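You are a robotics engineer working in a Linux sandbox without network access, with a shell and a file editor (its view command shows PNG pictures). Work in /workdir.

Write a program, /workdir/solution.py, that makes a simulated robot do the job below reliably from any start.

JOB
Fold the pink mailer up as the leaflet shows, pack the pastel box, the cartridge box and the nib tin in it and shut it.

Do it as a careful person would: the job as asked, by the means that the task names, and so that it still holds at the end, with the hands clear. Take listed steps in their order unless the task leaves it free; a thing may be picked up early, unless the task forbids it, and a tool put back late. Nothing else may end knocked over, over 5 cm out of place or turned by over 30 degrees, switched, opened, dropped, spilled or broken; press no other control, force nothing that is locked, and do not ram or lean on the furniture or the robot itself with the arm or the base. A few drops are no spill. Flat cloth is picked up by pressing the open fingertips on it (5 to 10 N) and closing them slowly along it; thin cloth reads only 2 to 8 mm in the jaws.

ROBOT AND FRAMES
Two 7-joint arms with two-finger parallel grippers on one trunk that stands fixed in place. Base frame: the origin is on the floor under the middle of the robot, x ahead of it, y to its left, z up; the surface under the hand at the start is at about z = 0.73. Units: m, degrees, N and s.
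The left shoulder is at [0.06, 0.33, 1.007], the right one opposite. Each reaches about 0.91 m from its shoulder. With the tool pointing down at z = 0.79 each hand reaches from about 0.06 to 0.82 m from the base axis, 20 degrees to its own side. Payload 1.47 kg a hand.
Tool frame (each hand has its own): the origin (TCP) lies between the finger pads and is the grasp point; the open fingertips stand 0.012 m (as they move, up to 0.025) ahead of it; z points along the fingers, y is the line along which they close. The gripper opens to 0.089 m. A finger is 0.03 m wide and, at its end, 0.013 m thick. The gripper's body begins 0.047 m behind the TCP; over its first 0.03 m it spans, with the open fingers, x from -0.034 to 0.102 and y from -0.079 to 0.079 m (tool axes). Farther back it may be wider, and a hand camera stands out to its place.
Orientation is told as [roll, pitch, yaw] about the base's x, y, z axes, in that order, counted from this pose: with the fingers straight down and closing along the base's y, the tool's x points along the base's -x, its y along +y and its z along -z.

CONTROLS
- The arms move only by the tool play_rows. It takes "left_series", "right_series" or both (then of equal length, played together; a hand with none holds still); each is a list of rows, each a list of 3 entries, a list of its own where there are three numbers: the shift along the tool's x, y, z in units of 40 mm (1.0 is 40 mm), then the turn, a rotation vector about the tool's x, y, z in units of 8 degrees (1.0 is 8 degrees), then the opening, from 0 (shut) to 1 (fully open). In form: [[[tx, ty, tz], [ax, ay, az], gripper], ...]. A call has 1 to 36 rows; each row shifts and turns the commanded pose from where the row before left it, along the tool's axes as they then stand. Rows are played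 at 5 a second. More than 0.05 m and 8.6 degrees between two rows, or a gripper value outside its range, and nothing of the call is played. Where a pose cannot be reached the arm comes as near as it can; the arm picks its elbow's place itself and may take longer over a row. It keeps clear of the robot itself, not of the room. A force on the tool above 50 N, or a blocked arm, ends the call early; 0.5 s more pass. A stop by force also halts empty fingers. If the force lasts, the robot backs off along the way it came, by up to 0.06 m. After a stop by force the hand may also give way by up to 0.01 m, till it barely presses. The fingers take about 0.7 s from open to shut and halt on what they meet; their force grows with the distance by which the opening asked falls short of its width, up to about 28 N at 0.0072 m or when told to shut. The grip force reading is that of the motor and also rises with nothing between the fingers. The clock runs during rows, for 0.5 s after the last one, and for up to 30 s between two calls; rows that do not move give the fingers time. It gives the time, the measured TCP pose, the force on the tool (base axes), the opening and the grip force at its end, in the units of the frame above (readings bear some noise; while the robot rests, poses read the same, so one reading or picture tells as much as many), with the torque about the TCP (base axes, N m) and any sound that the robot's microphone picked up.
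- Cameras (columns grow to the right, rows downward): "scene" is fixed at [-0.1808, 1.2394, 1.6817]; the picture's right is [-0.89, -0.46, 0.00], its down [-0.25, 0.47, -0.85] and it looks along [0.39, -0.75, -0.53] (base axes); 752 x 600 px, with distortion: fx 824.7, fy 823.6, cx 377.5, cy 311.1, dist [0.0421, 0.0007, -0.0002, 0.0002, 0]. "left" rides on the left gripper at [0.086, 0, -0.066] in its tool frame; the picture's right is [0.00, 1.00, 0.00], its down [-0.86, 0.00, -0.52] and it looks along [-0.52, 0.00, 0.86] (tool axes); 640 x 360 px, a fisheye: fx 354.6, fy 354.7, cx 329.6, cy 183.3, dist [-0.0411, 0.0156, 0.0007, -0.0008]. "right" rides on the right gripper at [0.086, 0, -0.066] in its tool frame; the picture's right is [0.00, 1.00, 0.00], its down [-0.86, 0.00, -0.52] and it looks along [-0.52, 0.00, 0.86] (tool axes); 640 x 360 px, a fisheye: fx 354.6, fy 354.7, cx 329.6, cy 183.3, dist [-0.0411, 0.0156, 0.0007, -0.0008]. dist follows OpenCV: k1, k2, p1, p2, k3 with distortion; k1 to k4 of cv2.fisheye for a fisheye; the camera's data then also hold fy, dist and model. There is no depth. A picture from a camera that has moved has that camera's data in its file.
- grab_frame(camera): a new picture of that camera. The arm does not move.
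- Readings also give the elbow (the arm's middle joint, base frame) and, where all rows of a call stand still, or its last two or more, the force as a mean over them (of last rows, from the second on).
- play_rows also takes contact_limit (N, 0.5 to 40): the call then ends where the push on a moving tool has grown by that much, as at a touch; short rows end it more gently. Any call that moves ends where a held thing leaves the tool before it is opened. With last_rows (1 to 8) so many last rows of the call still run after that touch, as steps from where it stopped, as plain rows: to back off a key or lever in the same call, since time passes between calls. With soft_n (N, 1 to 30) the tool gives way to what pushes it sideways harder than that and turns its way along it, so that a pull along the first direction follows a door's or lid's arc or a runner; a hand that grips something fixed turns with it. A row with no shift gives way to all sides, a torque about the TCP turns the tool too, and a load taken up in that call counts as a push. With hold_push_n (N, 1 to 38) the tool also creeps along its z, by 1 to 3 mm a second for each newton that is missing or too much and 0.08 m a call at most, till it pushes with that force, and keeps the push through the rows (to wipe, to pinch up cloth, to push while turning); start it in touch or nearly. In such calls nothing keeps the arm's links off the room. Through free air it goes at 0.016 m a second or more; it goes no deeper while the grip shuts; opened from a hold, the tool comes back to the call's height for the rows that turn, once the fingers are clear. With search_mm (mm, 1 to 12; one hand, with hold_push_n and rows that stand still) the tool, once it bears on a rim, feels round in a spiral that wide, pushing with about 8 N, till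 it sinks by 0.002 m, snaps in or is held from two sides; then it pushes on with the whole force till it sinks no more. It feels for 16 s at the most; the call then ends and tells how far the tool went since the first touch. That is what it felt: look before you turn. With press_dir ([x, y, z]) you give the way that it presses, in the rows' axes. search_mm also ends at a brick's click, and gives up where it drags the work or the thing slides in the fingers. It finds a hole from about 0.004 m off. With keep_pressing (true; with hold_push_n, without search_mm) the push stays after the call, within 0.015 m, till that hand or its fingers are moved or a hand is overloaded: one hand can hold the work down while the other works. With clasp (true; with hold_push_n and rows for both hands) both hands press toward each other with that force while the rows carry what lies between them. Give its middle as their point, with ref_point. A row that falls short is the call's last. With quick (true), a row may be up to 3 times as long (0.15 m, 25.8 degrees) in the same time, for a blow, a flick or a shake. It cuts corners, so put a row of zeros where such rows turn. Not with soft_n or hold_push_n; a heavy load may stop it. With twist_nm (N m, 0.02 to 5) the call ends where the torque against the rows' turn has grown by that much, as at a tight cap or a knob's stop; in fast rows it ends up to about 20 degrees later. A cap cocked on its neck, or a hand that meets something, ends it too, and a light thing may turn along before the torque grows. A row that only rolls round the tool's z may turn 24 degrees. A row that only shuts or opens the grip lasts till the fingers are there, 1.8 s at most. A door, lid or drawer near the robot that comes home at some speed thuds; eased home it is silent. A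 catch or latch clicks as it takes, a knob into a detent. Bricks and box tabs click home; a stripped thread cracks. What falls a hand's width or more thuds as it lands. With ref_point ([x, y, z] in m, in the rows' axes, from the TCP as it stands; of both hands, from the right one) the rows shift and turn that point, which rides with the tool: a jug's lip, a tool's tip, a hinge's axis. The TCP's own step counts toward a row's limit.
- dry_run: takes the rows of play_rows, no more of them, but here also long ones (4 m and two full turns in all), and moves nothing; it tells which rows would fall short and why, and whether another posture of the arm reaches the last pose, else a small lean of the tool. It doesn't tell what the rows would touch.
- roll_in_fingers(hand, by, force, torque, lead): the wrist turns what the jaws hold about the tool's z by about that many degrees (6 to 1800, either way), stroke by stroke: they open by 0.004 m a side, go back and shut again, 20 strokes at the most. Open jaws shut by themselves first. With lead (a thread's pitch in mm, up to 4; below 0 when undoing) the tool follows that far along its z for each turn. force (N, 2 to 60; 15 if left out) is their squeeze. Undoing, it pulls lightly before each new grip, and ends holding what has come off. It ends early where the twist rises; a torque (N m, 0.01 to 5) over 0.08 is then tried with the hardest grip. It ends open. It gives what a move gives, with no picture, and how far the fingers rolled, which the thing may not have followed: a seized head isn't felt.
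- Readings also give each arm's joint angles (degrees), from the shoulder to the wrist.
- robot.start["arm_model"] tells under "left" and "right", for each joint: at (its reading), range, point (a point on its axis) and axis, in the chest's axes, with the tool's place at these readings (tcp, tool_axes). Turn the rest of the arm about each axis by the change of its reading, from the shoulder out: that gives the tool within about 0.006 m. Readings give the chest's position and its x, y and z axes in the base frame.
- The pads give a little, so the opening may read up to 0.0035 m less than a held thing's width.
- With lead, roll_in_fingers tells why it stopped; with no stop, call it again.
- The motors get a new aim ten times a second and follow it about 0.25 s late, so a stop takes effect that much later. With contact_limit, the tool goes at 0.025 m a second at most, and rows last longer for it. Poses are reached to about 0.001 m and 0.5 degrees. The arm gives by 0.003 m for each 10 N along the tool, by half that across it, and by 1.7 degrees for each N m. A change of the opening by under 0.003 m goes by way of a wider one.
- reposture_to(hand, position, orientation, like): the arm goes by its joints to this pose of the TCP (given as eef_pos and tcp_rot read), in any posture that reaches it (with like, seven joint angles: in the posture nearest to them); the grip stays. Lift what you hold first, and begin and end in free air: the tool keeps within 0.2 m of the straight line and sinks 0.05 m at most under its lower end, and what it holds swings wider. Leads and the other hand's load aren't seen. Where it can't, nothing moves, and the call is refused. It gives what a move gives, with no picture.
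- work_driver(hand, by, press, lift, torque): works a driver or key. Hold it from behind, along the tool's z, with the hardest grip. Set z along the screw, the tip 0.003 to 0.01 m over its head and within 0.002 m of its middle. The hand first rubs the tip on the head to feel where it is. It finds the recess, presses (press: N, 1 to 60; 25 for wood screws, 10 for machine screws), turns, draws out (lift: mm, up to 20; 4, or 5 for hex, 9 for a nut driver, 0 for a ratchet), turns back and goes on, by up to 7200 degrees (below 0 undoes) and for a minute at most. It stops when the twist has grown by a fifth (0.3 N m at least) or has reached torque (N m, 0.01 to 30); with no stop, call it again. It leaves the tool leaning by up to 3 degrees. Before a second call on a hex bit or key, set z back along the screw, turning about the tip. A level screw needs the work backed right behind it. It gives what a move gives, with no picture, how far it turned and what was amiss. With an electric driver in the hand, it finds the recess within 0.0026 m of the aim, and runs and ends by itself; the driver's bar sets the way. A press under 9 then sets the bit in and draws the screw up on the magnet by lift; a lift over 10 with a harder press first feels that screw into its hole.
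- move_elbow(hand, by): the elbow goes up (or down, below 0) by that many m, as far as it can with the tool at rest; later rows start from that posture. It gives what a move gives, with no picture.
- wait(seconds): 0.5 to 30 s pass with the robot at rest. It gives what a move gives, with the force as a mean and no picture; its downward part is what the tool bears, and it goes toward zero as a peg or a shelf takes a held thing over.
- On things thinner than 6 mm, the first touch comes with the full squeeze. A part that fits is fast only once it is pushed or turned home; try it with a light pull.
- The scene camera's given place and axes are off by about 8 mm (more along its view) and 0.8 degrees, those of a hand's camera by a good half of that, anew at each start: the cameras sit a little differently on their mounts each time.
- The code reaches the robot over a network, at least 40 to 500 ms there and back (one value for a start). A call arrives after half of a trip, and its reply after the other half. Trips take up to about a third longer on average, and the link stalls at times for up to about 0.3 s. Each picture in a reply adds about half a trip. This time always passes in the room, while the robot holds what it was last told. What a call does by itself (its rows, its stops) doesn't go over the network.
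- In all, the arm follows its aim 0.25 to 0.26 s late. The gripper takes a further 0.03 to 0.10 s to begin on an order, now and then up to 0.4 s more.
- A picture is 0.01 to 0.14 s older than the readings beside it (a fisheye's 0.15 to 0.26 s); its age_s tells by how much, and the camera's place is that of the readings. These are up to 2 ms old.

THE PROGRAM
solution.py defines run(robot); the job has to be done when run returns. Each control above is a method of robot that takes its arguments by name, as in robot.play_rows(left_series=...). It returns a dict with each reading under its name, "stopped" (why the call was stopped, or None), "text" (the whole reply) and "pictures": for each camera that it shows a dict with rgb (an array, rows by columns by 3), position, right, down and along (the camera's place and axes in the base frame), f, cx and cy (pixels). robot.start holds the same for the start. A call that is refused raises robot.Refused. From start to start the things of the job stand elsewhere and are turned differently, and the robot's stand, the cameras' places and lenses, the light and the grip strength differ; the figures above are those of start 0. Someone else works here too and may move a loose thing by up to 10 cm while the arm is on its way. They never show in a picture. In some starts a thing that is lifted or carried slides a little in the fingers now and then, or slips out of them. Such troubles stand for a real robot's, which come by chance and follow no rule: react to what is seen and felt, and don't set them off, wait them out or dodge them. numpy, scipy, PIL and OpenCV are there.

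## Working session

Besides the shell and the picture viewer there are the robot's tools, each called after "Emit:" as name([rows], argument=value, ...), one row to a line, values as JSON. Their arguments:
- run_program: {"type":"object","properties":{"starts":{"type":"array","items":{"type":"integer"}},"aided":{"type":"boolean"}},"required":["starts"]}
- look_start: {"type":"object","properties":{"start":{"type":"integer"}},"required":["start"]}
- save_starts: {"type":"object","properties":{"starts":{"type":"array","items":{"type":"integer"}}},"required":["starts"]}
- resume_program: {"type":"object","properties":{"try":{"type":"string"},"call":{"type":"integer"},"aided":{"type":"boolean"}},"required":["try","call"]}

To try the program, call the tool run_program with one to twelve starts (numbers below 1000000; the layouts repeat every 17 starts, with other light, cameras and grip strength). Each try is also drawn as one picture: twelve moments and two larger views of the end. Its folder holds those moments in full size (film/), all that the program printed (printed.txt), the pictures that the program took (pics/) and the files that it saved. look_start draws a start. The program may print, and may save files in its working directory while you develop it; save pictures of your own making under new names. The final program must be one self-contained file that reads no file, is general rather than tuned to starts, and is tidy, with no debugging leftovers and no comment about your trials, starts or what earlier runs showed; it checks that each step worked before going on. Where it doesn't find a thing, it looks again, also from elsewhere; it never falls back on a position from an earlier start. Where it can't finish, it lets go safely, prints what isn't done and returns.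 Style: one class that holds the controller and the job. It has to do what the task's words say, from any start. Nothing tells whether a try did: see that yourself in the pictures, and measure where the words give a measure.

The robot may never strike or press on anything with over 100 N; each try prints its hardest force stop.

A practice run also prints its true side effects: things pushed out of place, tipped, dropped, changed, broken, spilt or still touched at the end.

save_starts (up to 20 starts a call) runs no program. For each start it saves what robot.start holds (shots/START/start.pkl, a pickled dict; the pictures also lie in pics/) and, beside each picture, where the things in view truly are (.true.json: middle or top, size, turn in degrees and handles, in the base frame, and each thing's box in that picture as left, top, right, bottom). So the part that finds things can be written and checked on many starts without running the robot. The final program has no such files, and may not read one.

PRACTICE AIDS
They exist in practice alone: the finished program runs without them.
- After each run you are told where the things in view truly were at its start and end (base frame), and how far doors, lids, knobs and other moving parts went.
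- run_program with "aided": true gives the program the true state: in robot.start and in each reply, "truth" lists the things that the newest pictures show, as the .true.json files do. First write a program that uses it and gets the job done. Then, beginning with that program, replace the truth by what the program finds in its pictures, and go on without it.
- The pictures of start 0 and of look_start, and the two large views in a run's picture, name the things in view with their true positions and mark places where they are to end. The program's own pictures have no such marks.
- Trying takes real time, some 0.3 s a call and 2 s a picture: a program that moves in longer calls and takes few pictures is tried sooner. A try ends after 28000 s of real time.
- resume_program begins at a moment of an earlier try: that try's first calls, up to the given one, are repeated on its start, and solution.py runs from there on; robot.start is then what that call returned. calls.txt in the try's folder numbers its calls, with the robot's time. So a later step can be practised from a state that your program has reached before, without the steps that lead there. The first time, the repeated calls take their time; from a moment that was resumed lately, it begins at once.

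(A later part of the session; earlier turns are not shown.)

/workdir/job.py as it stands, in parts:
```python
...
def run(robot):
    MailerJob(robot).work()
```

```bash
cd /workdir && grep -n "def " job.py | tr '\n' ' ' | sed 's/    def //g' | cut -c1-6000; nproc
```

```text
64:def require(condition, trouble): 69:def vec(*values): 73:def cos(angle): 77:def sin(angle): 81:def heading(angle): 85:def azimuth(v): 89:def wrap(angle): 93:def flat(v): 98:def turn(axis, angle): 102:def rotvec(R): 106:def ahead(gap): 111:def tip(pose): 115:def shifted(pose, by, step=25): 119:def point(frame, *local): 123:def inner(frame, x, y, angle): 128:def stance(frame, spot, camera, lean=(0, 0), gap=0, part=(0, 0), step=25): 139:def swung(pose, hinge, angle, step=25): 145:def on_flap(angle, length, depth): 152:def along_outline(corners, spacing): 159:def footprint(frame, outline, margin=0): 166:def sample_map(chart, spots): 171:def distances(mask): 175:def base_of(name): 179:def edge_marks(spacing): 193:def panel_frames(box, folds): 205:def project(picture, mount, points): 215:def mark_pixels(picture, mount, frames, ahead_by=0): 222:def silhouette(picture, pixels): 229:def sample(image, pixels, order=0): 233:def match_edges(picture, mount, frames, reach): 252:def coloured(picture, name, glare): 263:def pushes(): 274:def pushed(middle, yaw, direction, curve, length): 281:__init__(self, robot): 298:measured(self, hand): 302:force(self, hand): 305:route(self, hand, poses, swing=6): 317:rows(self, hand, path): 321:slacken(self, *hands): 326:send(self, hand, path, **options): 338:move(self, hand, *poses, swing=6, rest=0, **options): 366:home(self, hand, pose): 381:upright(self, hand, pose, height): 390:glide(self, hand, goal, height, rest=0): 404:fly(self, hand, goal, height, rest=0): 412:splay(self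, hand): 417:make_way(self, hand): 426:limber(self, hand, limit=45): 430:trim(self, hand, pose): 441:land(self, hand, pose, sink): 446:hold(self, hand, pose, height, push=28, aside=0): 459:dwell(self, seconds): 463:press(self, hand, toward, newtons, give=0.4, most=12): 477:picture(self, hand): 480:develop(self, hand, shot): 495:from_above(self, picture, image, height=0): 500:agreement(self, pictures, box, folds): 505:search(self, pictures, guesses): 507:    climb(guess, rounds): 514:fit(self, sittings, slack=None, calibrate=False): 527:    views(state): 533:    misses(state): 554:find_thing(self, pictures, name, likeness=0.75, rise=0): 568:            unlikeness(place): 582:snap(self, hand, pose, height): 587:circle(self, middle, height): 598:find_blank(self, pictures): 607:calibrate(self, middle, height): 620:bare_table(self, pictures, height): 630:survey(self): 642:seek(self, name, near=None): 654:overlook(self, hand, spot, height=280): 662:locate(self, hand, creases=(), y=-70): 686:grip_pose(self, frame, size, grip, gap, rise=0, step=25): 692:strain(self, hand, pose): 700:reckon_room(self, without=None): 707:parking(self, name, hand): 718:packing_grip(self, name): 725:plan_parking(self, name): 737:pick(self, hand, name, frame, grip, height): 759:set_down(self, hand, frame, size, grip, rise, slide=0): 764:    held(aside, rise, step=4): 778:clear_site(self): 789:park(self, name): 801:stow(self, name, grip, x, rise, slide): 805:    place(x, front): 808:    held(x, front, rise): 816:leave_box(self): 822:packed_at(self, name): 832:drag_back(self, name, x, by): 834:    finger(rise, step): 845:leaflet_foot(self): 852:    support(clear, yaw): 858:tow_blank(self, hand, near, way): 872:bear_down(self, hand): 880:free_blank(self, foot, rim): 892:    on_board(x, z, step): 912:choose_site(self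): 921:place_blank(self): 937:track_blank(self): 945:clearance(self, spots): 949:misplacement(self, middle, yaw): 952:balance(self): 955:plan_push(self, futile): 995:push_blank(self, hand, number, length): 1003:    awkward(camera): 1028:half(self, hand): 1032:meet_edge(self, hand, pose, outward, newtons, height, on_table=True): 1047:pin_floor(self, hand, x=46, y=-4, lean=(15, -5), gap=4): 1051:let_go(self, hand): 1057:raise_front(self, hand): 1060:    pad(angle, depth, length=55): 1072:pinch_ear(self, hand): 1076:    pad(angle, depth, gap=56, back=0, length=45): 1088:crank_back(self, hand, *stops): 1097:release_ear(self, hand): 1103:slide_box(self, hand, goal): 1105:    grip(frame, gap, z=22): 1113:fold_back_ear(self, hand): 1115:    finger(x, y, z=24): 1124:fold_front_ear(self, hand): 1128:    jaws(x, inside, outside, z=22): 1136:raise_side(self, hand): 1142:    finger(hinge, spot, lean=0, step=12): 1156:square_back(self, hand): 1158:    behind(y, z): 1166:square_ends(self, hand): 1168:    before(y, z): 1177:unclamp(self, hand): 1183:jaws(self, hand, x, y, z, gap, lean=0, step=10): 1189:astride(self, hand, z, gap, step=10): 1192:roll_side(self, hand): 1199:latch_side(self, hand): 1217:hold_side(self, hand): 1219:    jaws(z, gap, step=14): 1227:lid(self, hand): 1232:from_side(self, hand, camera): 1237:fold_tuck(self, hand): 1242:    jaws(x, gap, angle, y=0): 1257:fold_wing(self, hand): 1261:    jaws(x, y, gap=0, z=96): 1275:stand_up(self, hand): 1279:pin_side(self, hand): 1283:shut_lid(self, hand): 1290:    on_lid(angle, off=0): 1293:    jaws(angle, lean, gap, off=0, step=8): 1297:    astride(angle, fold): 1310:    front(y, z, step): 1319:attempt(self, hand, action, crease, least, y=-70, remedy=None): 1330:bring_box(self, x): 1339:prepare(self): 1354:fold_front(self): 1363:fold_back(self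): 1384:steady_floor(self, hand): 1391:fold_ears(self, hand): 1400:fold_side(self, hand): 1411:fold_lid_flaps(self): 1423:steady_box(self, hand='left'): 1433:pack_thing(self, name, x, rise, slide=0): 1454:pack(self): 1464:shut(self): 1479:steps(self): 1485:withdraw(self): 1495:work(self): 1507:def run(robot): 
2
```

View /workdir/runs/164_start353/film.png

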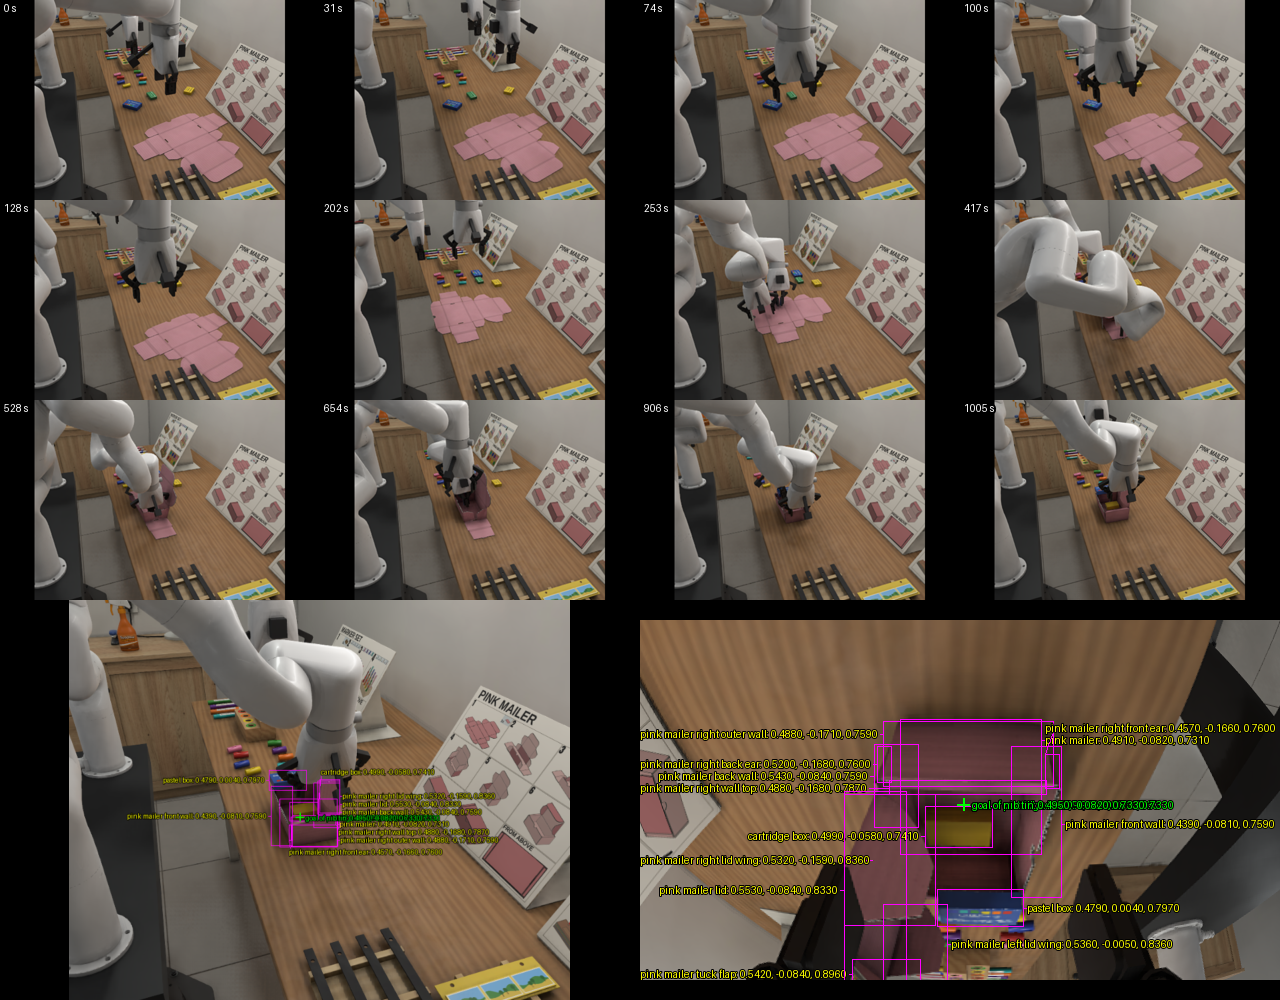

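View /workdir/runs/164_start359/film.png

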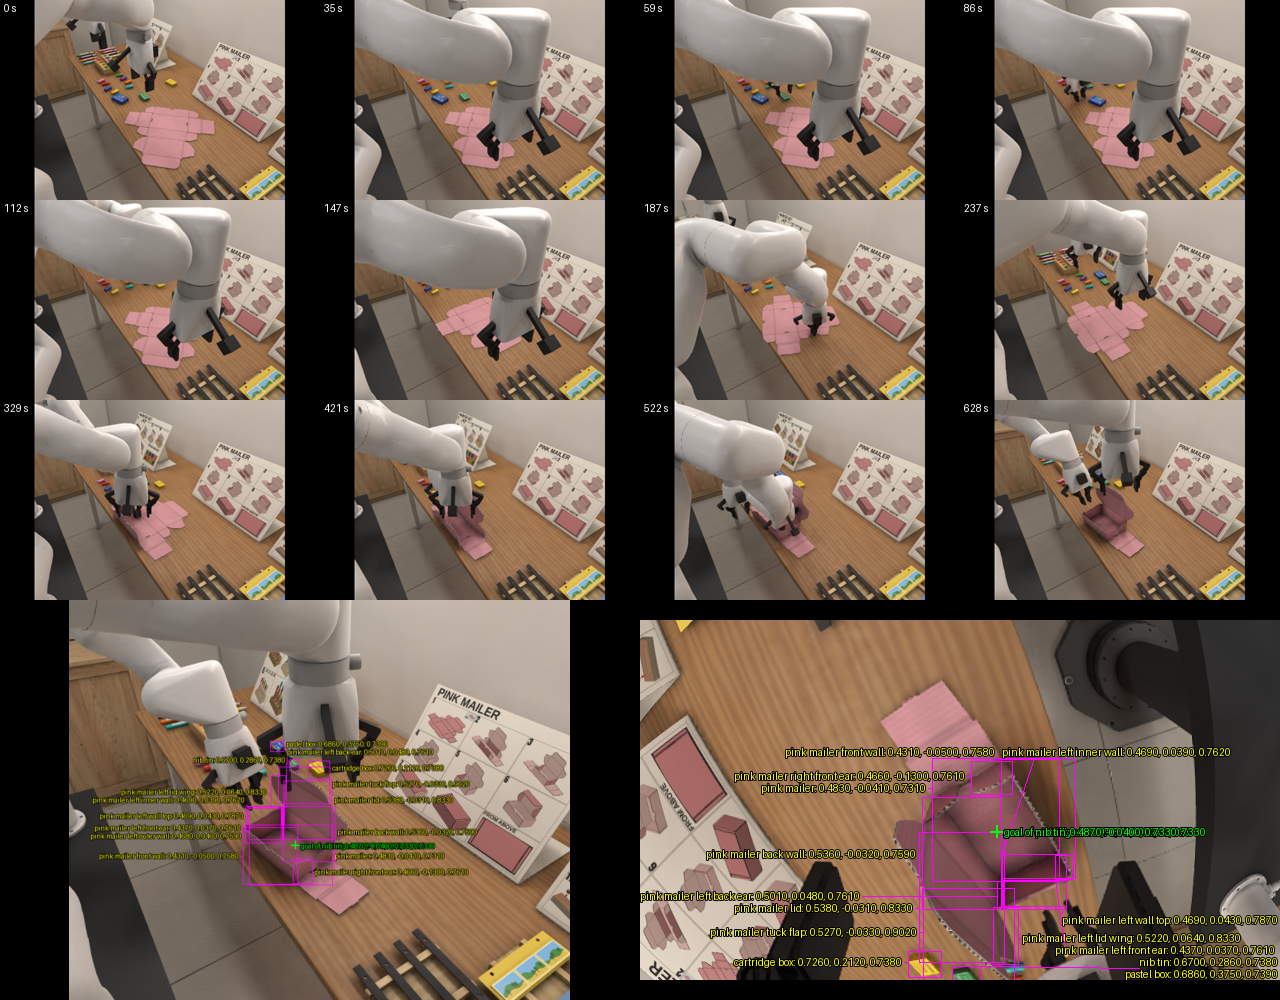

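View /workdir/runs/164_start361/film.png

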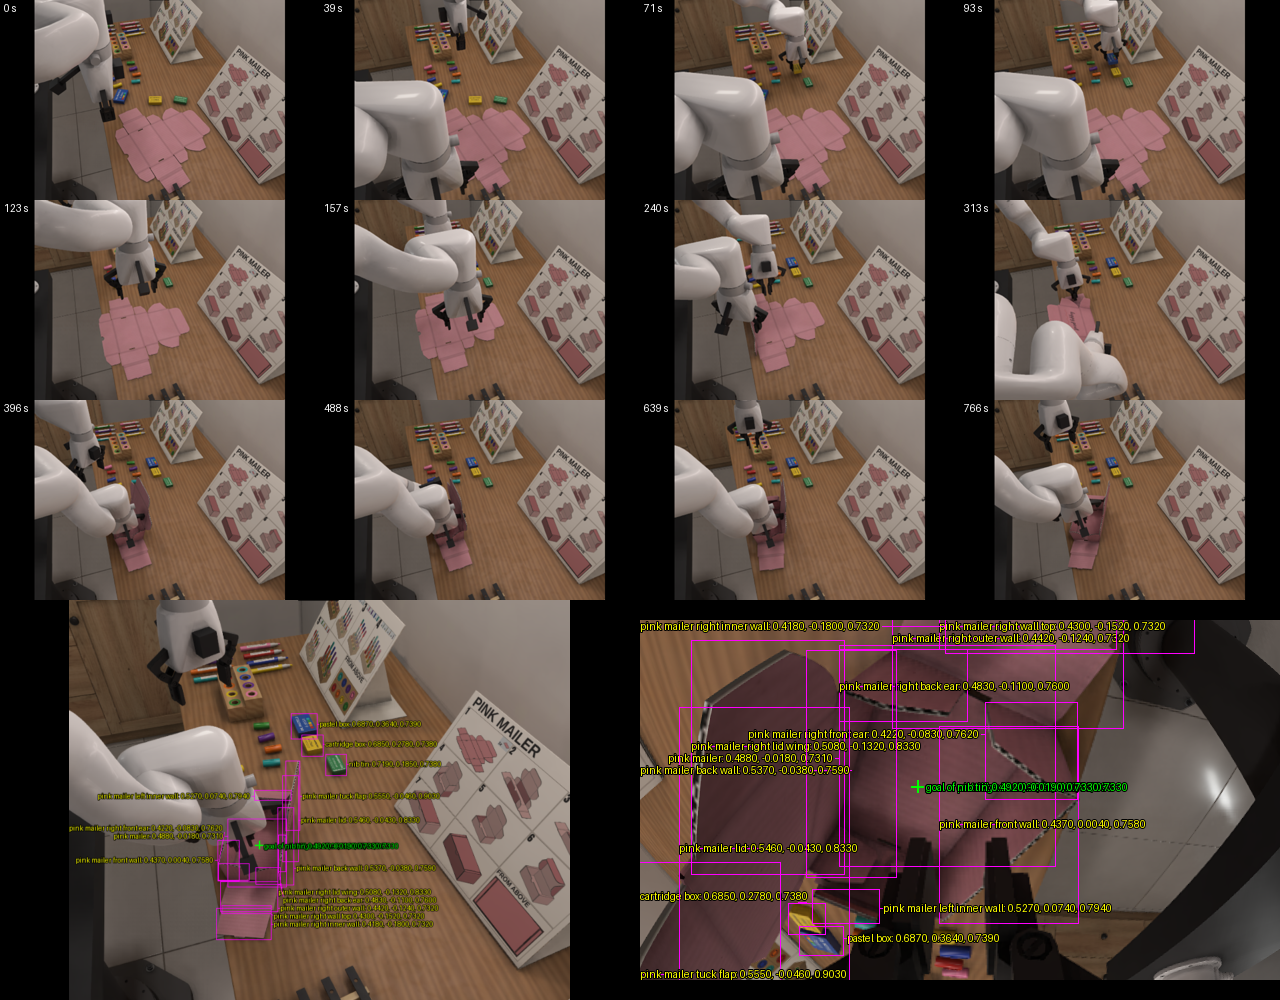

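View /workdir/runs/164_start356/film.png

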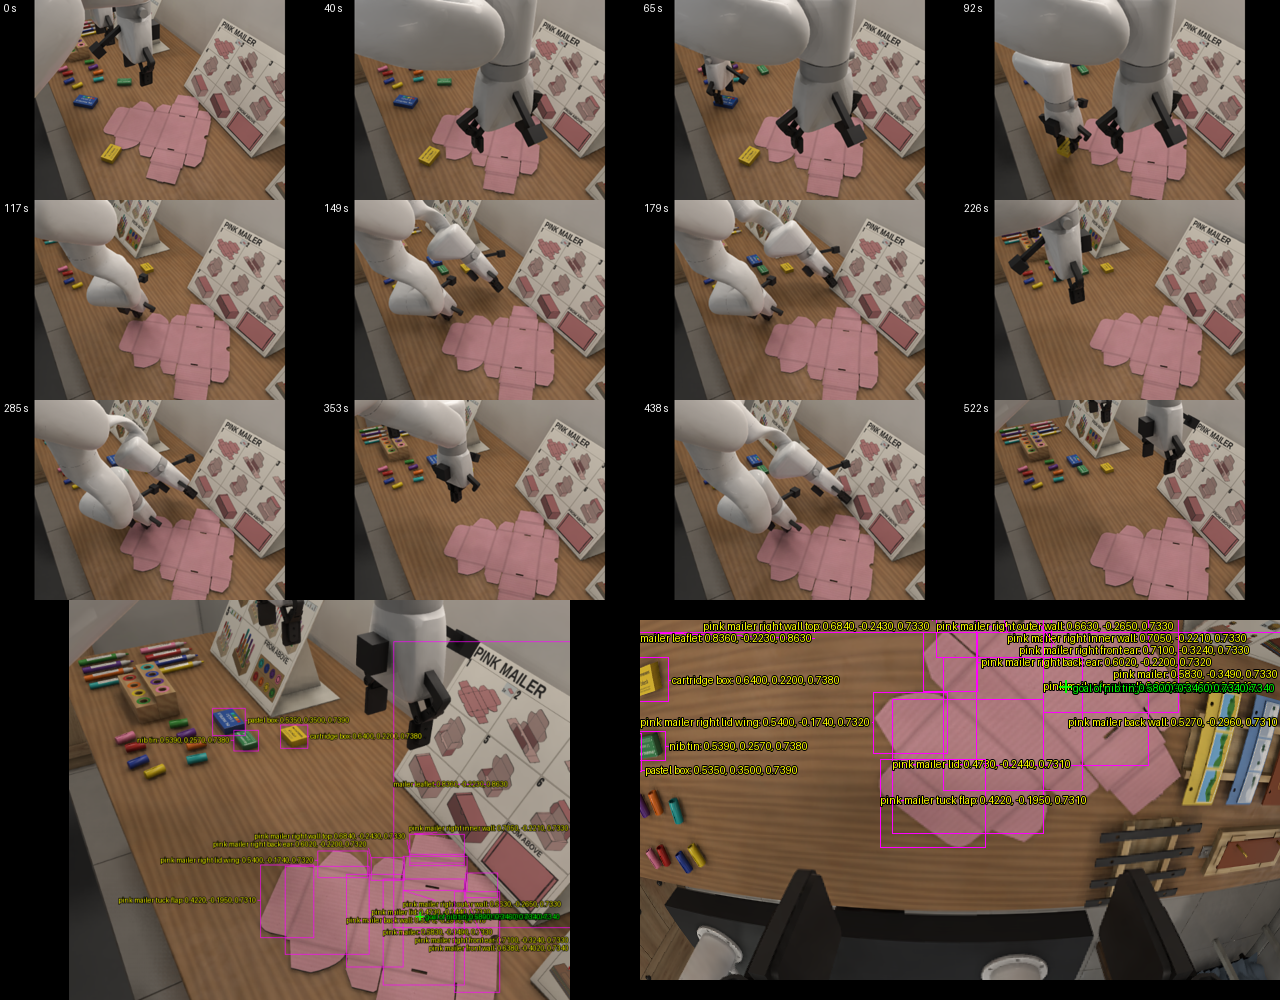

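```bash
cd /workdir && sed -n '/def run(self/,$p' solution.py | head -120; ls runs/164_start359/pics | tail -12; ls runs/164_start353/pics | tail -14
```

```text
256_left.json
256_left.png
267_left.json
267_left.png
271_right.json
271_right.png
279_right.json
279_right.png
281_right.json
281_right.png
283_right.json
283_right.png
391_left.json
391_left.png
393_left.json
393_left.png
395_left.json
395_left.png
397_left.json
397_left.png
399_left.json
399_left.png
401_left.json
401_left.png
403_left.json
403_left.png
```

```bash
cd /workdir && sed -n '654,685p;801,936p;1319,1506p' job.py
```

```text
    def overlook(self, hand, spot, height=280):
        """A picture of the table round a spot, from high on the hand's own side."""
        reach = spot - 90j * SIDE[hand] - flat(SHOULDER[hand])
        spot = flat(SHOULDER[hand]) + reach * np.clip(abs(reach), 300, 590) / abs(reach)
        self.make_way(OTHER[hand])
        self.limber(hand)
        return self.snap(hand, stance(self.table, (spot.real, spot.imag, height), -90 * SIDE[hand]), height)

    def locate(self, hand, creases=(), y=-70):
        """Looks at the mailer from beside it: measures these creases and corrects its place."""
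        self.limber(hand, 55)
        for lift in (0, 60, 110):
            pose = stance(self.half(hand), (140 + lift / 3, y, 185 + lift), y / 2)
            pictures = [self.snap(hand, pose, 110)]
            guess, known = self.box, dict(self.folds)
            for name in creases:
                self.folds[name] = max(self.folds[name] + np.arange(-120, 16, 5), key=lambda angle: self.agreement(
                    pictures, guess, {**self.folds, name: max(angle, -20)}) - 4 * abs(angle - self.folds[name]))
            if lift:
                guess = self.search(pictures, [(*guess.origin[:2], azimuth(guess.axes[:, 0]))])
            share, doubt = self.fit([(guess, pictures)], {name: 8 for name in self.folds})
            if share > 0.7 and doubt < 2.5:
                if self.folds.get('front wall', 0) > 93:
                    # The wall hides its ear against the floor, but a folded ear would not let it lean in.
                    self.folds[hand + ' front ear'] = 0
                self.folds = {**known, **{name: self.folds[name] for name in creases}}
                return
            self.box, self.folds = guess, known
        raise RuntimeError('the mailer was lost from sight')

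    # Carrying the things

    def stow(self, name, grip, x, rise, slide):
        """Carries the held thing in under the tuck, and sets it down at x."""
        size = THINGS[name]

        def place(x, front):
            return Frame(point(self.box, x, front + size[0] / 2, CARD), self.box.axes @ turn(UP, -90))

        def held(x, front, rise):
            return self.grip_pose(place(x, front), size, grip, size[1] - 12, rise, 20)
        lane = -44 - size[0] / 2
        way_in = (-140, lane, 75), (x, lane, 75), (x, -47, 70), (x, -46, 32), (x, -35, 22)
        if not (self.fly('left', held(-235, lane + 14, 75), 90) or self.move('left', *(held(*stop) for stop in way_in))):
            self.set_down('left', place(x, -35), size, grip, rise, slide)
        self.leave_box()

    def leave_box(self):
        x, y, z = (tip(self.aim['left']) - self.box.origin) @ self.box.axes
        if abs(x) < 160 and abs(y) < 100:
            self.move('left', *(stance(self.box, spot, -90, (0, -12), self.aim['left'].gap)
                                for spot in ((x, min(y, -25), max(z, 45)), (x, -35, max(z, 80)), (x, -80, 110))))

    def packed_at(self, name):
        """Looks down into the mailer; gives a thing's middle in the mailer's frame, or None if it is not in there."""
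        self.steady_box()
        for x, likeness in ((0, 0.78), (-45, 0.6)):
            frame = self.find_thing([self.snap('left', stance(self.box, (x, 10, 205), -90), 205)], name, likeness, CARD)
            if frame:
                middle = (frame.origin - self.box.origin) @ self.box.axes
                return middle if all(abs(middle[:2]) < (66, 36)) else None
        return None

    def drag_back(self, name, x, by):
        """Drags a packed thing by its top, away from the front wall."""
        def finger(rise, step):
            return stance(self.box, (x, -38, CARD + THINGS[name][2] + rise), -90, (0, -12), 0, (0, -15), step)
        self.fly('left', finger(90, 25), 200)
        self.move('left', finger(14, 20), finger(3, 5), rest=1)
        self.press('left', -UP, 4, most=9)
        self.move('left', shifted(self.aim['left'], (by + 1) * self.box.axes[:, 1], 3), rest=2)
        self.move('left', shifted(self.aim['left'], 10 * UP, 5))
        self.leave_box()

    # Placing the blank

    def leaflet_foot(self):
        """A frame on the foot of what stands behind the blank, x pointing into it, and the blank's outline in that frame."""
        rim = flat(self.box.origin) + flat(self.box.axes[:, 0]) * along_outline(OUTLINE, 4)
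        corner = rim[rim.real.argmax()]
        behind = self.blocked & (MAP.real > corner.real - 110)
        border = MAP[behind.argmax(0), range(MAP_SHAPE[1])][abs(MAP.imag[0] - corner.imag) < 240] - corner

        def support(clear, yaw):
            return max(25, np.maximum(0, 1 - abs((border / flat(heading(yaw))).real - clear) / 8).sum())
        clear, yaw = max(product(range(60, -60, -1), range(-30, 31)), key=lambda line: support(*line))
        foot = corner + clear * flat(heading(yaw))
        return inner(self.table, foot.real, foot.imag, yaw), (rim - foot) / flat(heading(yaw))

    def tow_blank(self, hand, near, way):
        """Pins the blank near a spot and draws it a little against this way, along with the leaflet that rests on it."""
        card = distances(~footprint(self.box, OUTLINE)) > 16
        spots = MAP[np.all([sample_map(card, MAP - run * flat(way)) for run in (0, 22, 44, 66)], 0)]
        spot = spots[(abs(spots - near) + 3 * np.maximum(0, abs(spots - flat(SHOULDER[hand])) - 835)).argmin()]
        back = heading(np.angle(flat(SHOULDER[hand]) - spot, True))[:2]
        slant = np.interp(abs(spot - flat(SHOULDER[hand])), (700, 830), (22, 32))
        self.make_way(OTHER[hand])
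        self.limber(hand, 30)
        self.hold(hand, stance(self.table, (spot.real, spot.imag, CARD), azimuth(-back), slant * back, 4, 15 * back), 110)
        for _ in range(5):
            self.press(hand, -UP, 34, 0.6, 26 - (self.measured(hand).p - self.aim[hand].p)[2])
            self.move(hand, shifted(self.aim[hand], -11 * way, 2), rest=2)

    def bear_down(self, hand):
        """Leaves a pinning hand pressing harder, unless its arm is too far stretched for that; gives its force."""
        pinned = self.aim[hand]
        if abs(flat(tip(pinned) - SHOULDER[hand])) < 770:
            if self.move(hand, pinned, rest=20, hold_push_n=36, keep_pressing=True, press_dir=(-UP @ pinned.R).tolist()):
                self.move(hand, pinned._replace(step=3), rest=2)
        return min(32, self.force(hand)[2])

    def free_blank(self, foot, rim):
        """Levers the leaflet off the blank's caught corner, with the flap beside that corner as the fulcrum.

        One hand holds the blank; the other slowly pushes the leaflet back, till it gives or stands at the wall.
        """
        corner = rim[rim.real.argmax()]
        side = min((1, -1), key=lambda side: np.min(
            (corner - rim).real / np.maximum(abs(rim - corner), 1), where=side * (rim - corner).imag > 70, initial=1))
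        pusher = 'right' if side > 0 else 'left'
        holder, y, way = OTHER[pusher], corner.imag - side * 76, foot.axes[:, 0]
        lean = np.interp(abs(flat(point(foot, 0, y, 0) - SHOULDER[pusher])), (720, 820), (28, 42))

        def on_board(x, z, step):
            return stance(foot, (x + 30, y, z), 0, (-lean, -23 * SIDE[pusher]), part=(15, 0), step=step)
        self.tow_blank(holder, flat(point(foot, -270, y + side * 10, 0)), way)
        self.fly(pusher, on_board(-90, 65, 25), 150)
        self.move(pusher, on_board(-62, 40, 10), rest=2)
        newtons = 0.55 * self.bear_down(holder)
        track, felt, z = [-62], [0], 40
        while track[-1] < 70 and len(track) < 90:
            track.append(track[-1] + np.clip((newtons - felt[-1]) / 2, -1, 6))
            trouble = self.move(pusher, on_board(track[-1], z, 2), rest=5)
            felt.append(-self.force(pusher) @ way)
            z = np.clip(z + np.clip((self.force(pusher)[2] - 0.7 * felt[-1]) / 2.5, -1.5, 1.5), 26, 40)
            gave, stands = max(felt) > 8 and max(felt[-3:]) < 3, len(track) > 8 and track[-1] < track[-9] + 1.5
            if trouble or gave or stands:
                break
        self.move(pusher, shifted(self.aim[pusher], 40 * (UP - way), 10))
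        self.make_way(pusher)
        self.let_go(holder)
        self.home(holder, self.upright(holder, self.aim[holder], 150))

    def choose_site(self):
        """The front wall is to overhang the table's edge; the side flaps need finger room there and farther in."""
        self.room = distances(self.blocked)
        near, far = self.edge + 80, max(480, self.edge + 80)
        rim = -1j * along_outline(OUTLINE, 16)
        swept = np.concatenate([near + rim] + [x + rim[rim.real < 105] for x in np.linspace(near, far, 4)])
        y = max(range(-260, 160, 4), key=lambda y: min(46, self.clearance(swept + 1j * y).min()) - 0.02 * abs(y + 25))
        self.site, self.bench = complex(near + BALANCE.imag, y), complex(far, y)

    def place_blank(self):
        """Pushes the blank to the site, with a look after each push; a spot where a push did nothing is left out."""
        futile = []
        for _ in range(24):
            self.reckon_room()
            middle, yaw = self.balance()
            if self.misplacement(middle, yaw) < 14:
                return
            push = self.plan_push(futile)
            require(push, 'no push brings the blank to the front of the table')
            self.make_way(OTHER[push[0]])
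            self.push_blank(*push)
            self.track_blank()
            futile = futile + [pushes()[0][push[1]]] if abs(self.balance()[0] - middle) < 2 else []
        raise RuntimeError('the blank did not come to the front of the table')

    def attempt(self, hand, action, crease, least, y=-70, remedy=None):
        """Repeats a fold till the pictures show its crease at the least angle or more."""
        for again in range(4):
            if again and remedy:
                remedy(hand)
            action(hand)
            self.locate(hand, [crease], y)
            if self.folds[crease] >= least:
                return
        raise RuntimeError(f'the {crease} would not stay folded')

    def bring_box(self, x):
        goal = inner(self.table, x, self.bench.imag, -90)
        for _ in range(3):
            if np.linalg.norm(goal.origin - self.box.origin) < 25 and abs(wrap(azimuth(self.box.axes[:, 0]) + 90)) < 5:
                return
            self.slide_box('right', goal)
            self.locate('right')
        raise RuntimeError('the mailer could not be slid to where the hands have room')

    def prepare(self):
        for tries in range(4):
            self.survey()
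            self.choose_site()
            self.clear_site()
            foot, rim = self.leaflet_foot()
            if rim.real.max() < 8:
                break
            require(tries < 3, 'the blank is caught under the leaflet')
            self.free_blank(foot, rim)
        self.place_blank()
        self.calibrate(self.site, 220)
        for hand in HANDS:
            self.limber(hand, 40)

    def fold_front(self):
        self.locate('right')
        self.pin_floor('left', 59, 25, (24, 5), 12)
        self.locate('right')
        self.attempt('right', self.raise_front, 'front wall', 55)
        self.let_go('left')
        self.locate('left')
        self.bring_box(min(self.bench.real, self.edge + 160))

    def fold_back(self):
        self.pin_floor('left', 59, 25, (24, 5), 12)
        for tries in range(3):
            self.locate('right')
            if self.pinch_ear('right'):
                break
            self.release_ear('right')
            require(tries < 2, 'the back wall could not be taken by its ear')
        self.let_go('left')
        self.hold('left', stance(self.half('left'), (172, 0, CARD), 0, (12, 0)), 110)
        self.crank_back('right', (0, 90), (45, 90), (70, 50), (85, 0), (100, -22), (125, -32), (157, -37))
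        self.dwell(28)
        self.crank_back('right', (157, -37), (125, -30), (100, -12), (94, -5))
        self.release_ear('right')
        self.folds.update({'back wall': 88, 'lid': 0, 'right back ear': -6, 'left back ear': -18})
        self.locate('right', ['back wall'])
        require(self.folds['back wall'] > 55, 'the back wall would not stay up')
        self.let_go('left')
        self.locate('left')
        self.bring_box(self.bench.real)

    def steady_floor(self, hand):
        """Has the other hand pin the floor afresh for this one."""
        if OTHER[hand] in self.busy:
            self.let_go(OTHER[hand])
        self.pin_floor(OTHER[hand])
        self.locate(hand)

    def fold_ears(self, hand):
        self.steady_floor(hand)
        self.attempt(hand, self.fold_back_ear, hand + ' back ear', 65)
        self.attempt(hand, self.fold_front_ear, hand + ' front ear', 65, 40, self.steady_floor)
        if hand == 'right':
            self.let_go('left')
            self.locate('left')
            self.bring_box(self.bench.real)

    def fold_side(self, hand):
        if hand == 'left':
            self.square_back(hand)
        else:
            self.pin_floor('left')
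        self.locate(hand)
        self.attempt(hand, self.raise_side, hand + ' outer wall', 22)
        self.attempt(hand, self.latch_side, hand + ' outer wall', 78, remedy=self.square_ends)
        self.let_go(OTHER[hand])
        self.locate(OTHER[hand])

    def fold_lid_flaps(self):
        for hand in HANDS:
            self.hold_side(OTHER[hand])
            self.locate(hand)
            self.from_side(hand, 0 if hand == 'left' else 180)
            if hand == 'left':
                self.fold_tuck(hand)
            self.fold_wing(hand)
            self.unclamp(OTHER[hand])
            self.stand_up(hand)
            self.locate(hand)

    def steady_box(self, hand='left'):
        """Makes sure that the other hand holds the mailer down, and that its place is known."""
        holder = OTHER[hand]
        if holder in self.busy and self.force(holder)[2] < 12:
            self.let_go(holder)
        if holder not in self.busy:
            self.locate(hand)
            self.pin_side(holder)
            self.locate(hand)

    def pack_thing(self, name, x, rise, slide=0):
        """Sets a thing into the mailer, clear of the tuck flap's way; gives the x of its left side there."""
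        length, width, _ = THINGS[name]
        for _ in range(6):
            self.steady_box()
            self.reckon_room(name)
            frame, grip, _ = self.packing_grip(name)
            if not self.pick('left', name, frame, grip, 185):
                continue
            self.stow(name, grip, x, rise, slide)
            middle = self.packed_at(name)
            for _ in range(2):
                if middle is not None and middle[1] - length / 2 < -39:
                    self.drag_back(name, middle[0], length / 2 - 33 - middle[1])
                    middle = self.packed_at(name)
            if middle is not None:
                del self.things[name]
                return middle[0] - width / 2
            self.things[name] = self.seek(name, flat(point(self.box, -200, 0, 0)))
        raise RuntimeError(f'the {name} could not be packed')

    def pack(self):
        """Lays the things side by side, clear of the wings' way.

        The fingers have no room between them, so they stay above the neighbour: the pastel box pushes the cartridge box
        to the right with its lower edge.
        """
        x = min(self.pack_thing('cartridge box', 20, 0.5), 4) - 30
        side = self.pack_thing('pastel box', x, 11, 3 - x)
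        self.pack_thing('nib tin', max(side - 23, -46), 13.5, 2.5)

    def shut(self):
        hand = 'left' if abs(flat(self.box.origin - SHOULDER['left'])) < 595 else 'right'
        if hand in self.busy:
            self.locate(OTHER[hand])
            self.let_go(hand)
        for _ in range(3):
            self.steady_box(hand)
            self.locate(hand)
            down = self.shut_lid(hand)
            self.let_go(OTHER[hand])
            self.locate(OTHER[hand], ['lid'])
            if self.folds['lid'] > 60:
                break
        require(down and self.folds['lid'] > 80, 'the lid would not shut')

    def steps(self):
        return [('laying the blank out', self.prepare), ('the front wall', self.fold_front), ('the back wall', self.fold_back),
                ('the right ears', self.fold_ears, 'right'), ('the left ears', self.fold_ears, 'left'),
                ('the left wall', self.fold_side, 'left'), ('the right wall', self.fold_side, 'right'),
                ('the tuck flap and wings', self.fold_lid_flaps), ('packing', self.pack), ('shutting the lid', self.shut)]

    def withdraw(self):
        """Sets down what is held, opens the fingers and draws both hands back."""
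        for hand in HANDS:
            if self.load.pop(hand, None):
                self.move(hand, shifted(self.aim[hand], -140 * UP, 5), contact_limit=5)
            pose = self.measured(hand)
            pose = pose._replace(gap=min(OPEN, pose.gap + 14))
            if tip(pose)[2] < self.table.origin[2] + 200:
                self.move(hand, pose, pose, shifted(pose, -100 * pose.R[:, 2], 15))

    def work(self):
        steps = self.steps()
        for number, (_, step, *arguments) in enumerate(steps):
            try:
                step(*arguments)
            except (RuntimeError, self.robot.Refused) as trouble:
                self.withdraw()
                print(f'Stopped: {trouble}. Not done: {", ".join(step[0] for step in steps[number:])}.')
                return
        print('The mailer is folded, packed and shut.')
```

```bash
cd /workdir && head -3 runs/164_start361/calls.txt | cut -c1-300; grep -n -i "force\|stop" runs/164_start361/calls.txt | cut -c1-220 | head -8; ls runs/164_start361/pics | grep png | tail -32 | tr '\n' ' '; ls runs/164_start353/pics | grep png | tail -32 | tr '\n' ' ';  diff job_v20.py job_v22.py
```

```text
1 2.4 s play_rows
2 6.4 s play_rows
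3 10.8 s play_rows
036_left.png 050_left.png 053_left.png 067_left.png 079_right.png 088_right.png 092_left.png 093_right.png 097_left.png 098_right.png 101_left.png 102_right.png 105_right.png 112_right.png 123_right.png 127_left.png 134_right.png 158_right.png 162_left.png 169_right.png 177_right.png 185_right.png 188_left.png 195_left.png 203_left.png 208_left.png 215_left.png 229_left.png 245_left.png 270_left.png 296_left.png 345_left.png 218_left.png 223_left.png 230_left.png 242_left.png 255_left.png 258_right.png 266_right.png 277_right.png 288_right.png 291_left.png 297_left.png 312_left.png 317_right.png 328_right.png 330_left.png 336_left.png 338_left.png 349_left.png 351_left.png 376_left.png 378_left.png 383_left.png 385_left.png 387_left.png 389_left.png 391_left.png 393_left.png 395_left.png 397_left.png 399_left.png 401_left.png 403_left.png 446,448c446,448
<     def hold(self, hand, pose, height, push=28):
<         """Pins the card to the table with the shut fingers."""
<         self.fly(hand, shifted(pose, -100 * pose.R[:, 2]), height)
---
>     def hold(self, hand, pose, height, push=28, aside=0):
>         """Pins the card to the table with the shut fingers, which come down so far aside of their spot."""
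>         self.fly(hand, shifted(pose, aside - 100 * pose.R[:, 2]), height)
450c450,451
<         self.move(hand, shifted(pose, -20 * pose.R[:, 2], 20), *self.land(hand, pose, 5), rest=1)
---
>         self.move(hand, shifted(pose, aside - 20 * pose.R[:, 2], 20), shifted(pose, aside + 8 * UP, 8),
>                   *self.land(hand, pose, 5), rest=1)
674a676,678
>                 if self.folds.get('front wall', 0) > 93:
>                     # The wall hides its ear against the floor, but a folded ear would not let it lean in.
>                     self.folds[hand + ' front ear'] = 0
861a866
>         self.limber(hand, 30)
1043c1048,1049
<         self.hold(hand, stance(self.half(hand), (x, y, CARD), 0, lean, gap, (15, 0)), 110)
---
>         """Pins the floor; the hand slides forward into place, so that its knuckle meets the front wall from inside."""
>         self.hold(hand, stance(self.half(hand), (x, y, CARD), 0, lean, gap, (15, 0)), 110, aside=12 * self.box.axes[:, 1])
1335a1342,1343
>             self.choose_site()
>             self.clear_site()
1341,1342d1348
<         self.choose_site()
<         self.clear_site()
1352c1358
<         self.attempt('right', self.raise_front, 'front wall', 78)
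---
>         self.attempt('right', self.raise_front, 'front wall', 55)
1373c1379
<         require(self.folds['back wall'] > 70, 'the back wall would not stay up')
---
>         require(self.folds['back wall'] > 55, 'the back wall would not stay up')
1378c1384,1387
<     def fold_ears(self, hand):
---
>     def steady_floor(self, hand):
>         """Has the other hand pin the floor afresh for this one."""
>         if OTHER[hand] in self.busy:
>             self.let_go(OTHER[hand])
1380a1390,1392
> 
>     def fold_ears(self, hand):
>         self.steady_floor(hand)
1382c1394
<         self.attempt(hand, self.fold_front_ear, hand + ' front ear', 65, 40)
---
>         self.attempt(hand, self.fold_front_ear, hand + ' front ear', 65, 40, self.steady_floor)
1385a1398
>             self.bring_box(self.bench.real)
```

```bash
cd /workdir && cat > mont3.py <<'E'
import cv2,numpy as np,glob
def m(run,names,out):
    ims=[]
    for n in names:
        im=cv2.imread(f'runs/{run}/pics/{n}.png'); im=cv2.resize(im,(480,270)); im=np.clip(im*1.3,0,255).astype('uint8')
        cv2.putText(im,run[-3:]+' '+n,(5,18),0,.6,(0,255,255),2); ims.append(im)
    return ims
a=m('164_start361',['185_right','188_left','195_left','203_left','208_left','215_left','229_left','245_left'],0)
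p=sorted(x.split('/')[-1][:-4] for x in glob.glob('runs/164_start359/pics/*.png'))[-8:]
a+=m('164_start359',p,0)
a+=m('164_start353',['336_left','338_left','349_left','351_left','376_left','378_left','383_left','403_left'],0)
cv2.imwrite('m3.png',np.vstack([np.hstack(a[i:i+4]) for i in range(0,24,4)]))
E
python mont3.py; sed -n '505,553p;642,653p;737,777p;1136,1216p' job.py
```

```text
    def search(self, pictures, guesses):
        """The mailer's rough place: the best that a climb from any of the guesses (x, y, yaw) leads to."""
        def climb(guess, rounds):
            return minimize(lambda place: -self.agreement(pictures, inner(self.table, *place), self.folds), guess,
                            method='Nelder-Mead', options={'maxfev': rounds, 'xatol': 1, 'fatol': 50, 'initial_simplex':
                                                           guess + np.r_[np.zeros((1, 3)), np.diag([30, 30, 12])]})
        best = min((climb(vec(*guess), 45) for guess in guesses), key=lambda result: result.fun)
        return inner(self.table, *climb(best.x, 120).x)

    def fit(self, sittings, slack=None, calibrate=False):
        """Fits the mailer's edges to pictures; gives the share of found edges that agree, and its place's doubt in mm.

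        Each sitting is a rough place and the pictures taken of it there; the last one tells where it is now.
        slack holds how many degrees each crease may be off. With calibrate, the cameras' mounts are fitted too.
        """
        slack = slack or {}
        places = [(*box.origin[:2], azimuth(box.axes[:, 0])) for box, _ in sittings]
        state = np.r_[self.mount['left'], self.mount['right'], [self.folds.get(name, 0) for name in slack], np.ravel(places)]
        expected = np.r_[np.zeros(12), state[12:]]
        spread = np.r_[([4] * 3 + [0.45] * 3) * 2, list(slack.values()), [15, 15, 6] * len(places)]
        free = np.arange(0 if calibrate else 12, len(state))

        def views(state):
            folds = {**self.folds, **dict(zip(slack, state[12:]))}
            for place, (_, pictures) in zip(state[12 + len(slack):].reshape(-1, 3), sittings):
                frames = panel_frames(inner(self.table, *place), folds)
                yield from ((p, state[:12].reshape(2, 6)[HANDS.index(p.hand)], frames) for p in pictures)

        def misses(state):
            return np.concatenate([((mark_pixels(*view)[0][marks] - pixels) * normals).sum(1)
                                   for view, (marks, normals, pixels) in zip(views(state), matches)])
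        for reach in (18, 14, 10, 7, 5, 4, 4):
            matches = [match_edges(*view, reach) for view in views(state)]
            miss = misses(state)
            slopes = np.stack([misses(state + 0.1 * (np.arange(len(state)) == k)) - miss for k in free], 1) / 0.1
            step = np.zeros(len(free))
            for _ in range(4):
                weight = 1 / (1 + ((miss + slopes @ step) * 5 / reach) ** 2)
                doubt = np.linalg.inv((slopes.T * weight) @ slopes + np.diag(spread[free] ** -2.))
                step = -doubt @ ((slopes.T * weight) @ miss + ((state - expected) / spread ** 2)[free])
            state[free] += step
        self.mount = dict(zip(HANDS, state[:12].reshape(2, 6)))
        self.folds.update(zip(slack, state[12:]))
        self.box = inner(self.table, *state[-3:])
        self.debug = state, matches, misses(state), np.sqrt(np.diag(doubt))
        matches = [match_edges(*view, 14) for view in views(state)]
        miss = misses(state)
        return (abs(miss) < 2).sum() / (len(miss) + 1), np.sqrt(np.diag(doubt)[-3:] @ (1, 1, 2))

    def seek(self, name, near=None):
        """Looks for a thing near where it was, and then all over the table."""
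        spots = [] if near is None else [('left', near)]
        spots += [(hand, complex(x, -y * SIDE[hand])) for hand in HANDS for y in (100, 340) for x in (400, 620)]
        for hand, spot in spots:
            if hand in self.busy:
                continue
            frame = self.find_thing([self.overlook(hand, spot)], name)
            if frame:
                return frame
        raise RuntimeError(f'the {name} was not found')

    def pick(self, hand, name, frame, grip, height):
        """Looks at a thing from close above and grips it; tells whether it is in the fingers."""
        size = THINGS[name]
        above = self.grip_pose(frame, size, (grip[0], 0, 0), OPEN, 105)
        if self.strain(hand, above) > 0:
            above = self.grip_pose(frame, size, grip, OPEN, 105)
        seen = self.find_thing([self.snap(hand, above, height)], name)
        self.things[name] = seen or self.seek(name, flat(frame.origin))
        twist = wrap(2 * (azimuth(self.things[name].axes[:, 0]) - azimuth(frame.axes[:, 0]))) / 2
        if not seen or np.linalg.norm(seen.origin - frame.origin) > 20 or abs(twist) > 15:
            return False
        frame = Frame(seen.origin, frame.axes @ turn(UP, twist))
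        self.move(hand, *(self.grip_pose(frame, size, grip, size[1] + 22, rise) for rise in (60, 20)))
        if not self.move(hand, self.grip_pose(frame, size, grip, size[1] + 22, step=5), contact_limit=8):
            self.move(hand, *(self.grip_pose(frame, size, grip, size[1] + slack) for slack in (8, -12)), rest=3)
            self.load[hand] = size[1]
            self.move(hand, shifted(self.aim[hand], 8 * UP, 8), shifted(self.aim[hand], 40 * UP, 16))
            if hand in self.load:
                return True
        self.move(hand, shifted(self.aim[hand]._replace(gap=size[1] + 22), 60 * UP, 15))
        return False

    def set_down(self, hand, frame, size, grip, rise, slide=0):
        """Lowers the held thing to this height, slides it sideways and opens the fingers.

        Where it meets a neighbour on the way down, it feels for room to either side.
        """
        def held(aside, rise, step=4):
            return shifted(self.grip_pose(inner(frame, 0, aside, 0), size, grip, size[1] - 12, rise), offset, step)
        offset = self.trim(hand, self.grip_pose(frame, size, grip, size[1] - 12, 22))
        for aside in (0, -2.5, 2.5, -5):
            if aside:
                self.move(hand, shifted(self.aim[hand], 4 * UP, 4), held(aside, 22), rest=1)
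            if not self.move(hand, held(aside, rise), contact_limit=6) or rise < 10:
                if slide:
                    self.move(hand, held(slide, rise, 3), held(slide, rise), held(slide - 1, rise))
                break
        self.load.pop(hand, None)
        loose = self.aim[hand]._replace(gap=size[1] + 6)
        self.move(hand, loose, loose, loose, shifted(loose, -14 * loose.R[:, 2], 8))

    def raise_side(self, hand):
        """Stands the inner wall up by its edge, then lifts the outer wall by the fold between the two."""
        half = self.half(hand)
        top, foot, inward = inner(half, 146.5, -5, 0), inner(half, 88, -5, 0), -half.axes[:, 0]
        arc = (1, 3, 6, 10, 15, 20, 26, 32, 39, 46)

        def finger(hinge, spot, lean=0, step=12):
            return stance(hinge, spot, 0, (lean, 0), 0, (-15, 0), step)
        short, low = self.meet_edge(hand, finger(top, on_flap(0, 59, CARD / 2)), -inward, 9, 110)
        self.move(hand, *(finger(top, on_flap(angle, 59 + short, CARD / 2 - low)) for angle in arc),
                  *(finger(top, on_flap(*stop)) for stop in ((58, 56, 4), (70, 57, 14), (80, 57, 30))),
                  finger(foot, (68, 0, 8)), finger(foot, (68, 0, low + 1), step=2.5),
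                  finger(foot, (59, 0, low + 1), step=3), rest=1)
        self.press(hand, inward, 10, 0.45, 6)
        reach = (foot.origin - tip(self.aim[hand])) @ inward - 15
        self.move(hand, *(finger(foot, on_flap(angle, reach, CARD / 2 - low)) for angle in arc),
                  *(finger(foot, on_flap(*stop)) for stop in ((56, 55, 4), (66, 56, 7), (76, 56, 10), (84, 56, 12))), rest=1)
        self.move(hand, finger(half, (165, -5, 42), step=20), finger(half, (215, -15, 110), step=40))
        self.folds.update({hand + ' outer wall': 40, hand + ' wall top': 12, hand + ' inner wall': 68})

    def square_back(self, hand):
        """Pushes the back wall inward, by the lid's top, till its ears stand on the floor."""
        def behind(y, z):
            return stance(self.half(hand), (0, y, z), 0, (12, -10), part=(0, -14), step=14)
        self.fly(hand, behind(112, 215), 215)
        self.move(hand, behind(112, 180), behind(26, 180), rest=8)
        self.move(hand, behind(80, 180), behind(80, 215))
        self.fly(hand, stance(self.half(hand), (170, -20, 215), 0), 215)
        self.folds.update({'back wall': 88, 'lid': 1})

    def square_ends(self, hand):
        """Pushes both the back and the front wall inward, since a raised ear keeps a side wall from latching."""
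        def before(y, z):
            return stance(self.half(hand), (35, y, z), 0, part=(0, 12), step=8)
        self.square_back(hand)
        self.fly(hand, before(-86, 70), 150)
        self.move(hand, before(-86, 40), before(-46, 40))
        self.dwell(12)
        self.move(hand, before(-70, 42), before(-70, 150)._replace(step=30))
        self.folds['front wall'] = 84

    def unclamp(self, hand):
        pose = self.measured(hand)._replace(gap=24)
        self.move(hand, pose._replace(gap=0, step=4), pose, pose, pose, shifted(pose, 70 * UP),
                  shifted(pose, self.half(hand).axes @ vec(110, 0, 100), 40))
        self.busy.discard(hand)

    def jaws(self, hand, x, y, z, gap, lean=0, step=10):
        """The slanted jaws over a side wall, told by the inner fingertip."""
        half = self.half(hand)
        pose = stance(half, (x, y, z), 90, (0, -np.interp(lean, (0, 20), (42, 36))), gap, (-gap / 2, 0))
        return swung(pose, Frame(point(half, x, y, z), half.axes), -lean, step)

    def astride(self, hand, z, gap, step=10):
        return self.jaws(hand, 85.5 - gap / 2, 28, z, gap, step=step)

    def roll_side(self, hand):
        """Sweeps the inner wall over with one finger, while the other comes down behind the outer wall."""
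        self.fly(hand, self.jaws(hand, 180, 4, 76, 54, 32), 110)
        sweep = ((140, 4, 76, 54, 32), (112, 4, 84, 54, 32), (68, 4, 86, 54, 32), (53, 4, 72, 50, 22), (50, 6, 56, 45, 10),
                 (51, 12, 46, 40))
        self.move(hand, *(self.jaws(hand, *stop) for stop in sweep), rest=1)

    def latch_side(self, hand):
        """Squeezes both walls upright, then presses on the fold with the palm till the tab snaps into its slot."""
        half = self.half(hand)
        self.roll_side(hand)
        self.move(hand, *(self.jaws(hand, 91 - gap, 28, 29, gap) for gap in (29, 24, 20, 16)), self.astride(hand, 29, 11),
                  self.astride(hand, 29, 2), rest=3)
        self.move(hand, *[self.astride(hand, 29, 8.5)] * 3)
        clicks = self.clicks
        for z in (13, 10, 7, 4, 2, 0):
            self.move(hand, self.jaws(hand, 80, 28, z, 8.5, step=2.5), rest=1)
            if self.clicks > clicks or self.force(hand)[2] > 40:
                break
        self.move(hand, self.astride(hand, 22, 24), self.astride(hand, 30, 24), self.jaws(hand, 74, -10, 105, 24, step=25),
                  self.jaws(hand, 180, -20, 200, 24, step=45))
        self.home(hand, stance(half, (250, 0, 230), 0, gap=24))
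        self.folds.update(zip((hand + ' outer wall', hand + ' wall top', hand + ' inner wall'),
                              (90, 83, 97) if self.clicks > clicks else (55, 37, 73)))
```

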